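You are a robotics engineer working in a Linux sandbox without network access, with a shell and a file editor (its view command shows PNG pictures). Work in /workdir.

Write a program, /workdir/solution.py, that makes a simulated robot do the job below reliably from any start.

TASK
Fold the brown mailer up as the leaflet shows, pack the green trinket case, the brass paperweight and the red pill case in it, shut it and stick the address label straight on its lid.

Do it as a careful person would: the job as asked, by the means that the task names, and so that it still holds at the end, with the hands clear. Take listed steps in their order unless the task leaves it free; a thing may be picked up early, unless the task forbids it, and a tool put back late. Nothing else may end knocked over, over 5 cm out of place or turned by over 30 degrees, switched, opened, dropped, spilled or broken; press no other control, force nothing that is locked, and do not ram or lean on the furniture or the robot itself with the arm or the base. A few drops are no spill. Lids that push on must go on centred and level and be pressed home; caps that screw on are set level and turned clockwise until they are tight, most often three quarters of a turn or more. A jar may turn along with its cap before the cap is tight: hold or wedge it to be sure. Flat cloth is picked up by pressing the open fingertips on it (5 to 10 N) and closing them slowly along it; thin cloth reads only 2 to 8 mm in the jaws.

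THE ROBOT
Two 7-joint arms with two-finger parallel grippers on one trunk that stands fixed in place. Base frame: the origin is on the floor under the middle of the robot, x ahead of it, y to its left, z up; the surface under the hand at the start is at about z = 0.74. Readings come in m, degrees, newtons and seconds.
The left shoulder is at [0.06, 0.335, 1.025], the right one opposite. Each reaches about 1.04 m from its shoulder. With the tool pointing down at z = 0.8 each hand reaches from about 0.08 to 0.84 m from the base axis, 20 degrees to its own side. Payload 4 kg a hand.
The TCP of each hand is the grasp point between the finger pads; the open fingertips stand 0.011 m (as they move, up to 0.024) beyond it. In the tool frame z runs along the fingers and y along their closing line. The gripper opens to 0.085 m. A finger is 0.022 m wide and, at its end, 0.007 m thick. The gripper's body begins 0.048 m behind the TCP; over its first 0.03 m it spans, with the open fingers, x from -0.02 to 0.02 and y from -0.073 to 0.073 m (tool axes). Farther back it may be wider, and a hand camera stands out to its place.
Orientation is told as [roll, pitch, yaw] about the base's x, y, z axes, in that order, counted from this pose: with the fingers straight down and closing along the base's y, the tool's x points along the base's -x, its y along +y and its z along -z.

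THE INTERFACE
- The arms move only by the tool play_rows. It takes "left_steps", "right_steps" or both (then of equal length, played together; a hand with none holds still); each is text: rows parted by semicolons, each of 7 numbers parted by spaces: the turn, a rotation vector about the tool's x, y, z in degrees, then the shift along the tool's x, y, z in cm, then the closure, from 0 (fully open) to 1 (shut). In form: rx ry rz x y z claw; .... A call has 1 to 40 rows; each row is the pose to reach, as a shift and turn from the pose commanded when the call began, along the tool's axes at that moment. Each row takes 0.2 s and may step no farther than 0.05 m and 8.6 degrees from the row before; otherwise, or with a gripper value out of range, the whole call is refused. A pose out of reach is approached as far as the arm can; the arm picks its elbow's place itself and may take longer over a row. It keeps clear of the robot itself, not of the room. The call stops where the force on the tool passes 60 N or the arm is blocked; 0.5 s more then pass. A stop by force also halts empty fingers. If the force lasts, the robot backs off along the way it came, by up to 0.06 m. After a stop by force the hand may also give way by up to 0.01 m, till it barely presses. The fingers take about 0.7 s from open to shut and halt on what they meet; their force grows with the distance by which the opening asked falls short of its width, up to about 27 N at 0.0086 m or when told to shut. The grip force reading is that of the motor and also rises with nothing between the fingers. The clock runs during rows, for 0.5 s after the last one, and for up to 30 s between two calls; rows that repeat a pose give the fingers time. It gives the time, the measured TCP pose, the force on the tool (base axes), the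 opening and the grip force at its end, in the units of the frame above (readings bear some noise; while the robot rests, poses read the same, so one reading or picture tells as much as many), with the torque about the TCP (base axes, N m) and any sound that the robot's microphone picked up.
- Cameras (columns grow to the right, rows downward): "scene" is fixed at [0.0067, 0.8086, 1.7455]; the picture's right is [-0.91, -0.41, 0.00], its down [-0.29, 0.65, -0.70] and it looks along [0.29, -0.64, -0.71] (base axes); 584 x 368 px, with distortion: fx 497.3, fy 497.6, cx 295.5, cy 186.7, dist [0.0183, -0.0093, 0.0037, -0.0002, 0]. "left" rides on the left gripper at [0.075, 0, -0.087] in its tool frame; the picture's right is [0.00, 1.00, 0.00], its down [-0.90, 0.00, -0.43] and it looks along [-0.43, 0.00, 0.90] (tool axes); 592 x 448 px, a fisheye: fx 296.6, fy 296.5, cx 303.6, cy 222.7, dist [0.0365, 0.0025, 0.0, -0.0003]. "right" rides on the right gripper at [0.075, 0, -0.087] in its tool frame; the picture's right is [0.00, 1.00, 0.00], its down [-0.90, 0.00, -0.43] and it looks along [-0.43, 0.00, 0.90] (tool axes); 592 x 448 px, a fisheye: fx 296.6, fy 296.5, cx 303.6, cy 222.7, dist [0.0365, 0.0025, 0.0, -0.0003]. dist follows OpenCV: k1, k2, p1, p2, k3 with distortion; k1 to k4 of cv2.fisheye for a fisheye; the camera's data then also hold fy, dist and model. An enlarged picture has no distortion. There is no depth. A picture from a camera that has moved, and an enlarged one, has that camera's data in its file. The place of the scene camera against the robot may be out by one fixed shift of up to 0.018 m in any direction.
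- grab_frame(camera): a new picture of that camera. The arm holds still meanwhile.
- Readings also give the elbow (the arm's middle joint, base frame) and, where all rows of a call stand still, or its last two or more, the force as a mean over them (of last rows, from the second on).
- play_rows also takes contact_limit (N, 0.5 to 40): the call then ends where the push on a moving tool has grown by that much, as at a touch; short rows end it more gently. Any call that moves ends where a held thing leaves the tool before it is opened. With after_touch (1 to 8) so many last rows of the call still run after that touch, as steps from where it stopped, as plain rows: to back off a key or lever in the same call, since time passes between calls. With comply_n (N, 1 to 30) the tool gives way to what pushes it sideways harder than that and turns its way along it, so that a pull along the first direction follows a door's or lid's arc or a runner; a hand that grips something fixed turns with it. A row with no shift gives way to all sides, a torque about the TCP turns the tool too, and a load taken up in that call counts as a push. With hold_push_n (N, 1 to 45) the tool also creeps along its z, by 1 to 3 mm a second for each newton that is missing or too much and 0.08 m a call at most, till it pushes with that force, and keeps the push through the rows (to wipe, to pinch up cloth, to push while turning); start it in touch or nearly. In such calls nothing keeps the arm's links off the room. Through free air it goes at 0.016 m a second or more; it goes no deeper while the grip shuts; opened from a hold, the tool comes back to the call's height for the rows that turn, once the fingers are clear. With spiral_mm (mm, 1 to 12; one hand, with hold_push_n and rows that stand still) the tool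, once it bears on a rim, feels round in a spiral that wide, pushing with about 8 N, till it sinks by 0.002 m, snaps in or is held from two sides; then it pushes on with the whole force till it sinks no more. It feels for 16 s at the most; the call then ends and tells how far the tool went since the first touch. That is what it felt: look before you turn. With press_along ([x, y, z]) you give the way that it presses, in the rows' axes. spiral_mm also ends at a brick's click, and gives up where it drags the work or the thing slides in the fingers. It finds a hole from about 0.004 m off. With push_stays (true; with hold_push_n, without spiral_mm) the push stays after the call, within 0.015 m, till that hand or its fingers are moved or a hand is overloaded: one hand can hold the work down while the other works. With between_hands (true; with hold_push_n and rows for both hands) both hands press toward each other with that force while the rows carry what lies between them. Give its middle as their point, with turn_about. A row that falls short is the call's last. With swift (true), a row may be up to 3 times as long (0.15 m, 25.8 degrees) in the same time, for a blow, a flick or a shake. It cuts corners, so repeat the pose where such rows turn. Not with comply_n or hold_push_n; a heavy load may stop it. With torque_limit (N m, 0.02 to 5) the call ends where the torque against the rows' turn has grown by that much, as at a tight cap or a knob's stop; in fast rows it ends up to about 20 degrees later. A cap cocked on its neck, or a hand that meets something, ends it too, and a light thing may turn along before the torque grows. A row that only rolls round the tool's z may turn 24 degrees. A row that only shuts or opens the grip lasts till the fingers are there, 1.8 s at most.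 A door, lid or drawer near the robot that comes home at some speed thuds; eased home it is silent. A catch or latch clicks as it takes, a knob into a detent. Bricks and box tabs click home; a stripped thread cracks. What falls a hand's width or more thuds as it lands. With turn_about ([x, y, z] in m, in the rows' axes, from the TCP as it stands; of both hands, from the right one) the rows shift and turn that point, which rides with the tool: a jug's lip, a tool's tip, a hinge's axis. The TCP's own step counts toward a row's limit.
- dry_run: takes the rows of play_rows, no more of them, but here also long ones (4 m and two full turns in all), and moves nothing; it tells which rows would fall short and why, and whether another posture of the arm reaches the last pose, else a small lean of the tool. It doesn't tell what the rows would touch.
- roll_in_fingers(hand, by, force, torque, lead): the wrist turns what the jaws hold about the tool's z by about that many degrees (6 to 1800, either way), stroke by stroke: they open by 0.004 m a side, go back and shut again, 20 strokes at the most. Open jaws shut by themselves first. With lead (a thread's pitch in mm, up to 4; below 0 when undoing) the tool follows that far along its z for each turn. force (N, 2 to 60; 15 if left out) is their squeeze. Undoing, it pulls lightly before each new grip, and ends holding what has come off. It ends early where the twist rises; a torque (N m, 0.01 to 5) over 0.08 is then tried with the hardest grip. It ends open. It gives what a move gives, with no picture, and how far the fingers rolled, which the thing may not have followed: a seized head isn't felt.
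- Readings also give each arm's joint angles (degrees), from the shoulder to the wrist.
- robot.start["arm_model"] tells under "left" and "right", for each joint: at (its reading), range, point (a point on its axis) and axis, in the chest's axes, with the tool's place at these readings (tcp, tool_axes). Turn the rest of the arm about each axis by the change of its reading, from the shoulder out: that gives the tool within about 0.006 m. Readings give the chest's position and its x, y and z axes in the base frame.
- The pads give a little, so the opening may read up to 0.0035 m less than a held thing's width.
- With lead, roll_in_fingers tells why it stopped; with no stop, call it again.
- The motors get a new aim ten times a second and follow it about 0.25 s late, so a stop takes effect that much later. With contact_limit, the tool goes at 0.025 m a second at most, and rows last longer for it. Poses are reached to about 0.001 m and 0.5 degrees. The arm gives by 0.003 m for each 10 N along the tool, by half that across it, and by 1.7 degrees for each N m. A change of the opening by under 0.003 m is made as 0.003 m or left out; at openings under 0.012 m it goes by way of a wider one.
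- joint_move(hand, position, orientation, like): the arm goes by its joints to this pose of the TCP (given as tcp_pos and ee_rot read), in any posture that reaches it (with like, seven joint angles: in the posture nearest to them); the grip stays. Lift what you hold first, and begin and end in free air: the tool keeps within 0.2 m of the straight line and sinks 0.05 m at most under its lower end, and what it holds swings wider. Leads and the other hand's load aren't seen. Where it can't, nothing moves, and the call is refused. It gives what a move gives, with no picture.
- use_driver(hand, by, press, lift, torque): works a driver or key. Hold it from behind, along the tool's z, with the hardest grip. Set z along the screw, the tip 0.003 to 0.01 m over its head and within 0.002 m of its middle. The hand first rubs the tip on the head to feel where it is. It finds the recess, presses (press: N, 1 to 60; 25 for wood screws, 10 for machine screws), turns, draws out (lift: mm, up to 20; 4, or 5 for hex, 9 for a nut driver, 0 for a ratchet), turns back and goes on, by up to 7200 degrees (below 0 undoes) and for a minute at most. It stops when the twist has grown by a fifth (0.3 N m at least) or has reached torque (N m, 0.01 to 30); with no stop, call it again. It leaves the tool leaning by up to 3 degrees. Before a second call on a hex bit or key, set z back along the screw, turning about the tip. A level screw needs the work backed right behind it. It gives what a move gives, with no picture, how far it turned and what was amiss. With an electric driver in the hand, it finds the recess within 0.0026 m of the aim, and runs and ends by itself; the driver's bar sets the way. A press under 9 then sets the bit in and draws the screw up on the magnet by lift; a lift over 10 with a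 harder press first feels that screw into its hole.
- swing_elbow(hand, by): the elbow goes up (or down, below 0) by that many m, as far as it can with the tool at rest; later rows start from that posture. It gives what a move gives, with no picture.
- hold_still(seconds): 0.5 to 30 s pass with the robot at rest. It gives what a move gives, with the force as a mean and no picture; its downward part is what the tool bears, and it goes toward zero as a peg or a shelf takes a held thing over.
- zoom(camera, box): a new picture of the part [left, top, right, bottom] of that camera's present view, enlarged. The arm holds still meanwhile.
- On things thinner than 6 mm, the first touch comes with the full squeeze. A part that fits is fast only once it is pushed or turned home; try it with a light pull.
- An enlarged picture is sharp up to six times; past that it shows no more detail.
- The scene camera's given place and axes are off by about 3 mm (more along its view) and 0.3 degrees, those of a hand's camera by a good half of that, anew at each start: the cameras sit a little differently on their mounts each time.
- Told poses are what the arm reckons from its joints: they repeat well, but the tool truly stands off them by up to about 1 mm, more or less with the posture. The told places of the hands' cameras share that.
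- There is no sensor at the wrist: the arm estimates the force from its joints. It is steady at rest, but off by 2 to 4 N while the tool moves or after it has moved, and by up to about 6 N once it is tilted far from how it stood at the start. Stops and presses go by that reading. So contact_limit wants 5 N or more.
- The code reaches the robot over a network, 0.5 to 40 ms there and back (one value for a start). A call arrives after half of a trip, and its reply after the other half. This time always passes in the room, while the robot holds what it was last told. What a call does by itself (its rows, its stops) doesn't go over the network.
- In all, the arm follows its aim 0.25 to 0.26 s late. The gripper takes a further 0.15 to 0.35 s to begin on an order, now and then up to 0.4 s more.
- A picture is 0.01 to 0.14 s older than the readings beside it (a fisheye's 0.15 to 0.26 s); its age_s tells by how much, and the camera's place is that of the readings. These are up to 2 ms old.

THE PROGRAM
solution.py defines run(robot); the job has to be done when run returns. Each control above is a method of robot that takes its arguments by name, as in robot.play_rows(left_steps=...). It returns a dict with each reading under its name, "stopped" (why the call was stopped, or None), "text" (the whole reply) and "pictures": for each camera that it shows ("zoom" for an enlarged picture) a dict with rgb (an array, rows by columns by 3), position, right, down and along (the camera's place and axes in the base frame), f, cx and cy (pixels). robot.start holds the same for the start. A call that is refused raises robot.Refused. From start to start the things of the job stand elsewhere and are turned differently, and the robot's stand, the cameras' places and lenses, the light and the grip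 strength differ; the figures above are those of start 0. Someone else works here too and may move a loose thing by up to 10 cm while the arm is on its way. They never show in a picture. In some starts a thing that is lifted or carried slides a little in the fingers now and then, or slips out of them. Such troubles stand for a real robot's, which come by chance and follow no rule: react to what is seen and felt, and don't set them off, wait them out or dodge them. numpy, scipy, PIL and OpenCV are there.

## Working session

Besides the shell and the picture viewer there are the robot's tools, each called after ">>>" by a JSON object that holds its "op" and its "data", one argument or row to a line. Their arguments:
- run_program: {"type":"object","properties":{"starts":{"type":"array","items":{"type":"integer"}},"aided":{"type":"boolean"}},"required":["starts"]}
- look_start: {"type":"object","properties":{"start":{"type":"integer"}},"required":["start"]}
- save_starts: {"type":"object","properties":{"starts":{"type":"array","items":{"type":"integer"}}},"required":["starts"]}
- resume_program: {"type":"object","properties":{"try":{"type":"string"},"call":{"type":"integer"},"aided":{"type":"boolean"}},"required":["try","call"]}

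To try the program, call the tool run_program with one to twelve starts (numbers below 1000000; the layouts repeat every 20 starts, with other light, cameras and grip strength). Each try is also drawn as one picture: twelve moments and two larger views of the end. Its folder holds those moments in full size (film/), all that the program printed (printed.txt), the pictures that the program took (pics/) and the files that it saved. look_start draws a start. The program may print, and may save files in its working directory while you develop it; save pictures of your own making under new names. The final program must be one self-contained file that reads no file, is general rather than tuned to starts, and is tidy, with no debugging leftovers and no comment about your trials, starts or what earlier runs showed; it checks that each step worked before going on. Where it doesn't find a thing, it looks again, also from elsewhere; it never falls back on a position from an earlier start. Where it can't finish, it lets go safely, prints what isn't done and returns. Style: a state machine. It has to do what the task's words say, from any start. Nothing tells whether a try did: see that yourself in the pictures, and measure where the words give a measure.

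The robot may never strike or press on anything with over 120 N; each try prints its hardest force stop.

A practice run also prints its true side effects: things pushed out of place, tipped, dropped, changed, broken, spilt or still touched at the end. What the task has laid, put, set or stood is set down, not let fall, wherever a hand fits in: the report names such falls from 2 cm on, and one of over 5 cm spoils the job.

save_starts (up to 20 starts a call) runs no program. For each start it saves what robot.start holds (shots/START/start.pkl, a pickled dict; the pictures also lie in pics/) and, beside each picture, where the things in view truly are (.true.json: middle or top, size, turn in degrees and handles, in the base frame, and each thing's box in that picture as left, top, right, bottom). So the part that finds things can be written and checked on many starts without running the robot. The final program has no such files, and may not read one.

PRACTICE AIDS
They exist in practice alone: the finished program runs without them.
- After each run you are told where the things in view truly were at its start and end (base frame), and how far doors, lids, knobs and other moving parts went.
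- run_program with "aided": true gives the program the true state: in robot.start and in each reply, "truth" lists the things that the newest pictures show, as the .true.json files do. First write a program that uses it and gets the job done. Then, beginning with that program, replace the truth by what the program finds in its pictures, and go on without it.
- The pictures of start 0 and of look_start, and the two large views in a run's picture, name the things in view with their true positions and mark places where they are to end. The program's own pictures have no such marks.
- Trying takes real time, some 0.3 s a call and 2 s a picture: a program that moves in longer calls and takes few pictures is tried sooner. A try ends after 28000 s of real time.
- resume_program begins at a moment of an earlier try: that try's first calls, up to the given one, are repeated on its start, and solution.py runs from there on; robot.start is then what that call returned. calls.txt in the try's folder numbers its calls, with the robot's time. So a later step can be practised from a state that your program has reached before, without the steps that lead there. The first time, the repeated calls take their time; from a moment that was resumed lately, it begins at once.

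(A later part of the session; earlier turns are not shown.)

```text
truly, parts that move: brown mailer left outer wall turns from 90 (shut) to 0 (open) degrees: -0 at the start, -0.1 to 90.5 on the way, 89.5 at the end; brown mailer left wall top turns from 90 (shut) to 0 (open) degrees: 0 at the start, -0.1 to 91.1 on the way, 87.3 at the end; brown mailer left front ear turns from 90 (shut) to 0 (open) degrees: -0 at the start, -74.7 to 151.2 on the way, 89.5 at the end; brown mailer left inner wall turns from 90 (shut) to 0 (open) degrees: 0 at the start, 0 to 125.4 on the way, 92 at the end; brown mailer left back ear turns from 90 (shut) to 0 (open) degrees: 0 at the start, -39.5 to 148.9 on the way, 89.5 at the end; brown mailer front wall turns from 90 (shut) to 0 (open) degrees: 0 at the start, 0 to 159.8 on the way, 89.4 at the end; brown mailer back wall turns from 90 (shut) to 0 (open) degrees: -0 at the start, -0 to 151 on the way, 90.9 at the end; brown mailer left lid wing turns from 90 (shut) to 0 (open) degrees: 0 at the start, 0 to 167.4 on the way, 95.9 at the end
The mailer is packed and shut; the label lies 0.6 degrees askew.

start 162: the program ran to its end; ended at 790 s after 464 calls; force stops 0; side effects: none; picture: runs/057_start162/film.png
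truly, at the start (base frame, m): brown mailer middle [0.436, 0.076, 0.741], turned -61.0 degrees; green trinket case middle [0.383, -0.179, 0.748], turned 96.0 degrees; brown mailer inside top [0.439, 0.078, 0.743], turned -61.0 degrees; brass paperweight middle [0.556, -0.254, 0.748], turned 69.0 degrees; red pill case middle [0.648, -0.172, 0.749], turned -112.0 degrees; address label middle [0.35, 0.4, 0.815], turned -94.0 degrees; brown mailer left back ear middle [0.448, 0.226, 0.741], turned to 0.0 degrees (shut 90.0, open 0.0); brown mailer left lid wing middle [0.528, 0.259, 0.741], turned to 0.0 degrees (shut 90.0, open 0.0); brown mailer right inner wall middle [0.532, -0.095, 0.741], turned to 0.0 degrees (shut 90.0, open 0.0); brown mailer right wall top middle [0.517, -0.067, 0.741], turned to 0.0 degrees (shut 90.0, open 0.0); brown mailer back wall middle [0.51, 0.118, 0.741], turned to -0.0 degrees (shut 90.0, open 0.0); brown mailer lid middle [0.583, 0.16, 0.741], turned to -0.0 degrees (shut 90.0, open 0.0); brown mailer right outer wall middle [0.501, -0.039, 0.741], turned to -0.0 degrees (shut 90.0, open 0.0); brown mailer left outer wall middle [0.37, 0.192, 0.741], turned to -0.0 degrees (shut 90.0, open 0.0); label dispenser middle [0.424, 0.395, 0.782], turned -94.0 degrees; brown mailer right front ear middle [0.424, -0.074, 0.741], turned to -0.0 degrees (shut 90.0, open 0.0)
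truly, at the end (base frame, m): brown mailer middle [0.518, -0.093, 0.741], turned -88.0 degrees; address label middle [0.521, -0.112, 0.799], turned -88.0 degrees; brown mailer right wall top middle [0.522, -0.194, 0.799], turned to 90.8 degrees (shut 90.0, open 0.0); brown mailer lid middle [0.519, -0.093, 0.797], turned to 91.5 degrees (shut 90.0, open 0.0); brown mailer right lid wing middle [0.522, -0.184, 0.776], turned to 94.1 degrees (shut 90.0, open 0.0); brown mailer left wall top middle [0.515, 0.007, 0.8], turned to 89.1 degrees (shut 90.0, open 0.0); brown mailer right inner wall middle [0.522, -0.19, 0.771], turned to 88.5 degrees (shut 90.0, open 0.0); brown mailer right outer wall middle [0.522, -0.197, 0.771], turned to 89.5 degrees (shut 90.0, open 0.0); brown mailer back wall middle [0.574, -0.091, 0.771], turned to 90.9 degrees (shut 90.0, open 0.0); brown mailer left outer wall middle [0.515, 0.01, 0.771], turned to 89.5 degrees (shut 90.0, open 0.0); brown mailer left lid wing middle [0.516, -0.003, 0.776], turned to 94.8 degrees (shut 90.0, open 0.0); brown mailer left inner wall middle [0.515, 0.003, 0.771], turned to 90.2 degrees (shut 90.0, open 0.0); brown mailer tuck flap middle [0.465, -0.095, 0.769], turned to 88.1 degrees (shut 90.0, open 0.0); brown mailer front wall middle [0.462, -0.096, 0.77], turned to 89.4 degrees (shut 90.0, open 0.0); label dispenser middle [0.424, 0.395, 0.782], turned -94.0 degrees; mailer leaflet middle [0.87, 0.097, 0.873], turned -101.0 degrees
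truly, parts that move: brown mailer left back ear turns from 90 (shut) to 0 (open) degrees: 0 at the start, -42.2 to 150.5 on the way, 89.5 at the end; brown mailer left lid wing turns from 90 (shut) to 0 (open) degrees: 0 at the start, 0 to 165.9 on the way, 94.8 at the end; brown mailer right inner wall turns from 90 (shut) to 0 (open) degrees: 0 at the start, 0 to 128.1 on the way, 88.5 at the end; brown mailer right wall top turns from 90 (shut) to 0 (open) degrees: 0 at the start, 0 to 92.6 on the way, 90.8 at the end; brown mailer back wall turns from 90 (shut) to 0 (open) degrees: -0 at the start, -0 to 151.7 on the way, 90.9 at the end; brown mailer lid turns from 90 (shut) to 0 (open) degrees: -0 at the start, -18.4 to 91.5 on the way, 91.5 at the end; brown mailer right outer wall turns from 90 (shut) to 0 (open) degrees: -0 at the start, -0.1 to 90.5 on the way, 89.5 at the end; brown mailer left outer wall turns from 90 (shut) to 0 (open) degrees: -0 at the start, -0.1 to 90.5 on the way, 89.5 at the end
Could not lift a wing: the right wing stands at 4 degrees.
The mailer is packed and shut; the label lies 0.6 degrees askew.

start 164: the program ran to its end; ended at 767 s after 457 calls; force stops 0; side effects: none; picture: runs/057_start164/film.png
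truly, at the start (base frame, m): brown mailer middle [0.432, 0.124, 0.741], turned -81.0 degrees; green trinket case middle [0.651, -0.071, 0.748], turned -139.0 degrees; brown mailer inside top [0.436, 0.125, 0.743], turned -81.0 degrees; brass paperweight middle [0.337, -0.184, 0.748], turned -6.0 degrees; red pill case middle [0.502, -0.138, 0.749], turned -131.0 degrees; address label middle [0.354, 0.39, 0.815], turned -62.0 degrees; brown mailer left back ear middle [0.494, 0.261, 0.741], turned to 0.0 degrees (shut 90.0, open 0.0); brown mailer left outer wall middle [0.41, 0.255, 0.741], turned to -0.0 degrees (shut 90.0, open 0.0); brown mailer back wall middle [0.516, 0.138, 0.741], turned to -0.0 degrees (shut 90.0, open 0.0); brown mailer left lid wing middle [0.581, 0.264, 0.741], turned to 0.0 degrees (shut 90.0, open 0.0); brown mailer right inner wall middle [0.464, -0.07, 0.741], turned to 0.0 degrees (shut 90.0, open 0.0); brown mailer left wall top middle [0.404, 0.287, 0.741], turned to 0.0 degrees (shut 90.0, open 0.0); brown mailer lid middle [0.599, 0.152, 0.741], turned to -0.0 degrees (shut 90.0, open 0.0); brown mailer left inner wall middle [0.399, 0.318, 0.741], turned to 0.0 degrees (shut 90.0, open 0.0); brown mailer right wall top middle [0.459, -0.038, 0.741], turned to 0.0 degrees (shut 90.0, open 0.0); label dispenser middle [0.42, 0.424, 0.782], turned -62.0 degrees
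truly, at the end (base frame, m): address label middle [0.52, -0.116, 0.799], turned -85.0 degrees; brown mailer lid middle [0.517, -0.093, 0.797], turned to 91.5 degrees (shut 90.0, open 0.0); brown mailer left wall top middle [0.51, 0.007, 0.8], turned to 88.2 degrees (shut 90.0, open 0.0); brown mailer right wall top middle [0.523, -0.193, 0.799], turned to 91.0 degrees (shut 90.0, open 0.0); brown mailer left lid wing middle [0.512, -0.003, 0.776], turned to 96.4 degrees (shut 90.0, open 0.0); brown mailer left inner wall middle [0.511, 0.003, 0.771], turned to 91.1 degrees (shut 90.0, open 0.0); brown mailer back wall middle [0.572, -0.09, 0.771], turned to 90.9 degrees (shut 90.0, open 0.0); brown mailer left outer wall middle [0.51, 0.01, 0.771], turned to 89.5 degrees (shut 90.0, open 0.0); brown mailer tuck flap middle [0.463, -0.096, 0.769], turned to 88.0 degrees (shut 90.0, open 0.0); brown mailer front wall middle [0.46, -0.096, 0.77], turned to 89.4 degrees (shut 90.0, open 0.0); brown mailer right outer wall middle [0.523, -0.196, 0.771], turned to 89.5 degrees (shut 90.0, open 0.0); brown mailer right lid wing middle [0.523, -0.183, 0.776], turned to 95.5 degrees (shut 90.0, open 0.0); brown mailer right inner wall middle [0.522, -0.189, 0.771], turned to 88.3 degrees (shut 90.0, open 0.0); mailer leaflet middle [0.859, 0.07, 0.873], turned -91.0 degrees
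truly, parts that move: brown mailer left back ear turns from 90 (shut) to 0 (open) degrees: 0 at the start, -40.4 to 149.2 on the way, 89.5 at the end; brown mailer left outer wall turns from 90 (shut) to 0 (open) degrees: -0 at the start, -0.1 to 90.5 on the way, 89.5 at the end; brown mailer back wall turns from 90 (shut) to 0 (open) degrees: -0 at the start, -0.1 to 151.3 on the way, 90.9 at the end; brown mailer left lid wing turns from 90 (shut) to 0 (open) degrees: 0 at the start, 0 to 167.5 on the way, 96.4 at the end; brown mailer right inner wall turns from 90 (shut) to 0 (open) degrees: 0 at the start, 0 to 129.2 on the way, 88.3 at the end; brown mailer left wall top turns from 90 (shut) to 0 (open) degrees: 0 at the start, 0 to 91.7 on the way, 88.2 at the end; brown mailer lid turns from 90 (shut) to 0 (open) degrees: -0 at the start, -16.7 to 91.5 on the way, 91.5 at the end; brown mailer left inner wall turns from 90 (shut) to 0 (open) degrees: 0 at the start, 0 to 126.1 on the way, 91.1 at the end
The mailer is packed and shut; the label lies 1.4 degrees askew.

start 173: the program ran to its end; ended at 836 s after 490 calls; force stops 0; side effects: none; picture: runs/057_start173/film.png
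truly, at the start (base frame, m): brown mailer middle [0.565, 0.031, 0.741], turned -83.0 degrees; green trinket case middle [0.709, -0.298, 0.748], turned -13.0 degrees; brown mailer inside top [0.569, 0.032, 0.743], turned -83.0 degrees; brass paperweight middle [0.616, -0.246, 0.748], turned 73.0 degrees; red pill case middle [0.436, -0.376, 0.749], turned 5.0 degrees; address label middle [0.605, 0.348, 0.815], turned -113.0 degrees; brown mailer left outer wall middle [0.55, 0.163, 0.741], turned to -0.0 degrees (shut 90.0, open 0.0); brown mailer left front ear middle [0.467, 0.146, 0.741], turned to -0.0 degrees (shut 90.0, open 0.0); brown mailer left wall top middle [0.546, 0.195, 0.741], turned to 0.0 degrees (shut 90.0, open 0.0); brown mailer front wall middle [0.481, 0.022, 0.741], turned to 0.0 degrees (shut 90.0, open 0.0); brown mailer left inner wall middle [0.543, 0.227, 0.741], turned to 0.0 degrees (shut 90.0, open 0.0); brown mailer left back ear middle [0.634, 0.165, 0.741], turned to 0.0 degrees (shut 90.0, open 0.0); brown mailer back wall middle [0.65, 0.041, 0.741], turned to -0.0 degrees (shut 90.0, open 0.0); brown mailer right inner wall middle [0.588, -0.164, 0.741], turned to 0.0 degrees (shut 90.0, open 0.0); brown mailer right front ear middle [0.496, -0.102, 0.741], turned to -0.0 degrees (shut 90.0, open 0.0); brown mailer right wall top middle [0.584, -0.132, 0.741], turned to 0.0 degrees (shut 90.0, open 0.0)
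truly, at the end (base frame, m): brown mailer middle [0.517, -0.089, 0.741], turned -87.0 degrees; address label middle [0.519, -0.108, 0.799], turned -86.0 degrees; brown mailer right wall top middle [0.522, -0.19, 0.799], turned to 91.1 degrees (shut 90.0, open 0.0); brown mailer lid middle [0.517, -0.089, 0.797], turned to 91.5 degrees (shut 90.0, open 0.0); brown mailer right lid wing middle [0.522, -0.179, 0.776], turned to 95.6 degrees (shut 90.0, open 0.0); brown mailer left wall top middle [0.511, 0.011, 0.8], turned to 88.5 degrees (shut 90.0, open 0.0); brown mailer right inner wall middle [0.522, -0.186, 0.771], turned to 88.2 degrees (shut 90.0, open 0.0); brown mailer right outer wall middle [0.522, -0.193, 0.771], turned to 89.5 degrees (shut 90.0, open 0.0); brown mailer left outer wall middle [0.511, 0.014, 0.771], turned to 89.5 degrees (shut 90.0, open 0.0); brown mailer back wall middle [0.573, -0.086, 0.771], turned to 90.9 degrees (shut 90.0, open 0.0); brown mailer left lid wing middle [0.512, 0.0, 0.776], turned to 95.4 degrees (shut 90.0, open 0.0); brown mailer left inner wall middle [0.511, 0.007, 0.771], turned to 90.8 degrees (shut 90.0, open 0.0); brown mailer tuck flap middle [0.463, -0.093, 0.769], turned to 88.1 degrees (shut 90.0, open 0.0); brown mailer front wall middle [0.46, -0.093, 0.77], turned to 89.4 degrees (shut 90.0, open 0.0); label dispenser middle [0.674, 0.319, 0.782], turned -113.0 degrees
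truly, parts that move: brown mailer left outer wall turns from 90 (shut) to 0 (open) degrees: -0 at the start, -0.1 to 90.5 on the way, 89.5 at the end; brown mailer left front ear turns from 90 (shut) to 0 (open) degrees: -0 at the start, -73.7 to 151.7 on the way, 89.5 at the end; brown mailer left wall top turns from 90 (shut) to 0 (open) degrees: 0 at the start, 0 to 91.6 on the way, 88.5 at the end; brown mailer front wall turns from 90 (shut) to 0 (open) degrees: 0 at the start, 0 to 159.5 on the way, 89.4 at the end; brown mailer left inner wall turns from 90 (shut) to 0 (open) degrees: 0 at the start, 0 to 127.3 on the way, 90.8 at the end; brown mailer left back ear turns from 90 (shut) to 0 (open) degrees: 0 at the start, -40.5 to 148.5 on the way, 89.5 at the end; brown mailer back wall turns from 90 (shut) to 0 (open) degrees: -0 at the start, -0 to 151.4 on the way, 90.9 at the end; brown mailer right inner wall turns from 90 (shut) to 0 (open) degrees: 0 at the start, 0 to 129 on the way, 88.2 at the end
Could not lay the blank out: the green trinket case is not in the fingers.
Could not pack the trinket case: a move ended early (stopped in row 6 (right hand): the held thing left the tool; the commanded pose is now the measured one).
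The mailer is packed and shut; the label lies 0.9 degrees askew.

start 175: the program ran to its end; ended at 766 s after 445 calls; force stops 0; side effects: none; picture: runs/057_start175/film.png
truly, at the start (base frame, m): brown mailer middle [0.482, 0.016, 0.741], turned -90.0 degrees; green trinket case middle [0.529, -0.37, 0.748], turned -73.0 degrees; brown mailer inside top [0.486, 0.016, 0.743], turned -90.0 degrees; brass paperweight middle [0.67, -0.165, 0.748], turned -21.0 degrees; red pill case middle [0.391, -0.294, 0.749], turned -93.0 degrees; address label middle [0.564, 0.278, 0.815], turned -63.0 degrees; brown mailer right inner wall middle [0.48, -0.181, 0.741], turned to 0.0 degrees (shut 90.0, open 0.0); brown mailer right wall top middle [0.481, -0.149, 0.741], turned to 0.0 degrees (shut 90.0, open 0.0); brown mailer right back ear middle [0.565, -0.109, 0.741], turned to 0.0 degrees (shut 90.0, open 0.0); brown mailer right outer wall middle [0.481, -0.117, 0.741], turned to -0.0 degrees (shut 90.0, open 0.0); brown mailer right lid wing middle [0.651, -0.098, 0.741], turned to 0.0 degrees (shut 90.0, open 0.0); brown mailer left outer wall middle [0.482, 0.148, 0.741], turned to -0.0 degrees (shut 90.0, open 0.0); brown mailer left front ear middle [0.398, 0.141, 0.741], turned to -0.0 degrees (shut 90.0, open 0.0); brown mailer left wall top middle [0.482, 0.181, 0.741], turned to 0.0 degrees (shut 90.0, open 0.0); brown mailer left inner wall middle [0.483, 0.213, 0.741], turned to 0.0 degrees (shut 90.0, open 0.0); brown mailer front wall middle [0.396, 0.016, 0.741], turned to 0.0 degrees (shut 90.0, open 0.0)
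truly, at the end (base frame, m): brown mailer middle [0.523, -0.073, 0.741], turned -87.0 degrees; address label middle [0.529, -0.09, 0.799], turned -85.0 degrees; brown mailer right wall top middle [0.529, -0.173, 0.799], turned to 91.0 degrees (shut 90.0, open 0.0); brown mailer lid middle [0.524, -0.072, 0.797], turned to 91.5 degrees (shut 90.0, open 0.0); brown mailer right lid wing middle [0.529, -0.162, 0.776], turned to 96.1 degrees (shut 90.0, open 0.0); brown mailer left wall top middle [0.517, 0.028, 0.8], turned to 90.3 degrees (shut 90.0, open 0.0); brown mailer right inner wall middle [0.529, -0.169, 0.771], turned to 88.3 degrees (shut 90.0, open 0.0); brown mailer right outer wall middle [0.529, -0.176, 0.771], turned to 89.5 degrees (shut 90.0, open 0.0); brown mailer left outer wall middle [0.517, 0.031, 0.771], turned to 89.5 degrees (shut 90.0, open 0.0); brown mailer back wall middle [0.579, -0.069, 0.771], turned to 90.9 degrees (shut 90.0, open 0.0); brown mailer left lid wing middle [0.518, 0.017, 0.776], turned to 96.2 degrees (shut 90.0, open 0.0); brown mailer left inner wall middle [0.517, 0.024, 0.771], turned to 88.9 degrees (shut 90.0, open 0.0); brown mailer tuck flap middle [0.469, -0.076, 0.769], turned to 88.0 degrees (shut 90.0, open 0.0); brown mailer front wall middle [0.466, -0.076, 0.77], turned to 89.4 degrees (shut 90.0, open 0.0); label dispenser middle [0.631, 0.312, 0.782], turned -63.0 degrees; mailer leaflet middle [0.902, -0.121, 0.873], turned -101.0 degrees
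truly, parts that move: brown mailer right inner wall turns from 90 (shut) to 0 (open) degrees: 0 at the start, 0 to 126.4 on the way, 88.3 at the end; brown mailer right wall top turns from 90 (shut) to 0 (open) degrees: 0 at the start, 0 to 93.9 on the way, 91 at the end; brown mailer right back ear turns from 90 (shut) to 0 (open) degrees: 0 at the start, -40.1 to 148.8 on the way, 89.5 at the end; brown mailer right outer wall turns from 90 (shut) to 0 (open) degrees: -0 at the start, -0 to 90.5 on the way, 89.5 at the end; brown mailer right lid wing turns from 90 (shut) to 0 (open) degrees: 0 at the start, -26.5 to 167.9 on the way, 96.1 at the end; brown mailer left outer wall turns from 90 (shut) to 0 (open) degrees: -0 at the start, -0.1 to 90.5 on the way, 89.5 at the end; brown mailer left front ear turns from 90 (shut) to 0 (open) degrees: -0 at the start, -74.6 to 151.2 on the way, 89.5 at the end; brown mailer left wall top turns from 90 (shut) to 0 (open) degrees: 0 at the start, 0 to 93.9 on the way, 90.3 at the end
The mailer is packed and shut; the label lies 1.7 degrees askew.
```

```bash
cd /workdir; ls; ls dev; wc -l dev/*.py
```

```text
dev
dev_033
dev_035
dev_037
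dev_039
dev_043
dev_049
dev_051
dev_053
dev_056
dev_057
m_scene.png
pics
runs
shots
solution.py
start0
v.png
v1.png
F
L
Q.py
base.py
build.py
cam.py
chk.py
dbg.py
e1.py
ed.py
exp.py
fake.py
fold.py
fold_old.py
hooks.py
job.py
lay.py
main.py
mont.py
motion.py
plan.py
plot_lay.py
replay.py
shapes.py
stub.py
stub_old.py
surv.py
sweep.py
t1.py
t2.py
t3.py
t4.py
t5.py
t6.py
tables.pkl
tr.py
vision.py
vt.py
    11 dev/Q.py
    13 dev/base.py
    10 dev/build.py
    20 dev/cam.py
    14 dev/chk.py
    37 dev/dbg.py
    49 dev/e1.py
     8 dev/ed.py
    30 dev/exp.py
   158 dev/fake.py
   457 dev/fold.py
   457 dev/fold_old.py
   142 dev/hooks.py
   951 dev/job.py
     6 dev/lay.py
    24 dev/main.py
    17 dev/mont.py
   234 dev/motion.py
   148 dev/plan.py
    21 dev/plot_lay.py
    27 dev/replay.py
   146 dev/shapes.py
    60 dev/stub.py
    60 dev/stub_old.py
    24 dev/surv.py
    17 dev/sweep.py
    13 dev/t1.py
    14 dev/t2.py
    16 dev/t3.py
    15 dev/t4.py
    23 dev/t5.py
    31 dev/t6.py
    22 dev/tr.py
   437 dev/vision.py
    42 dev/vt.py
  3754 total
```

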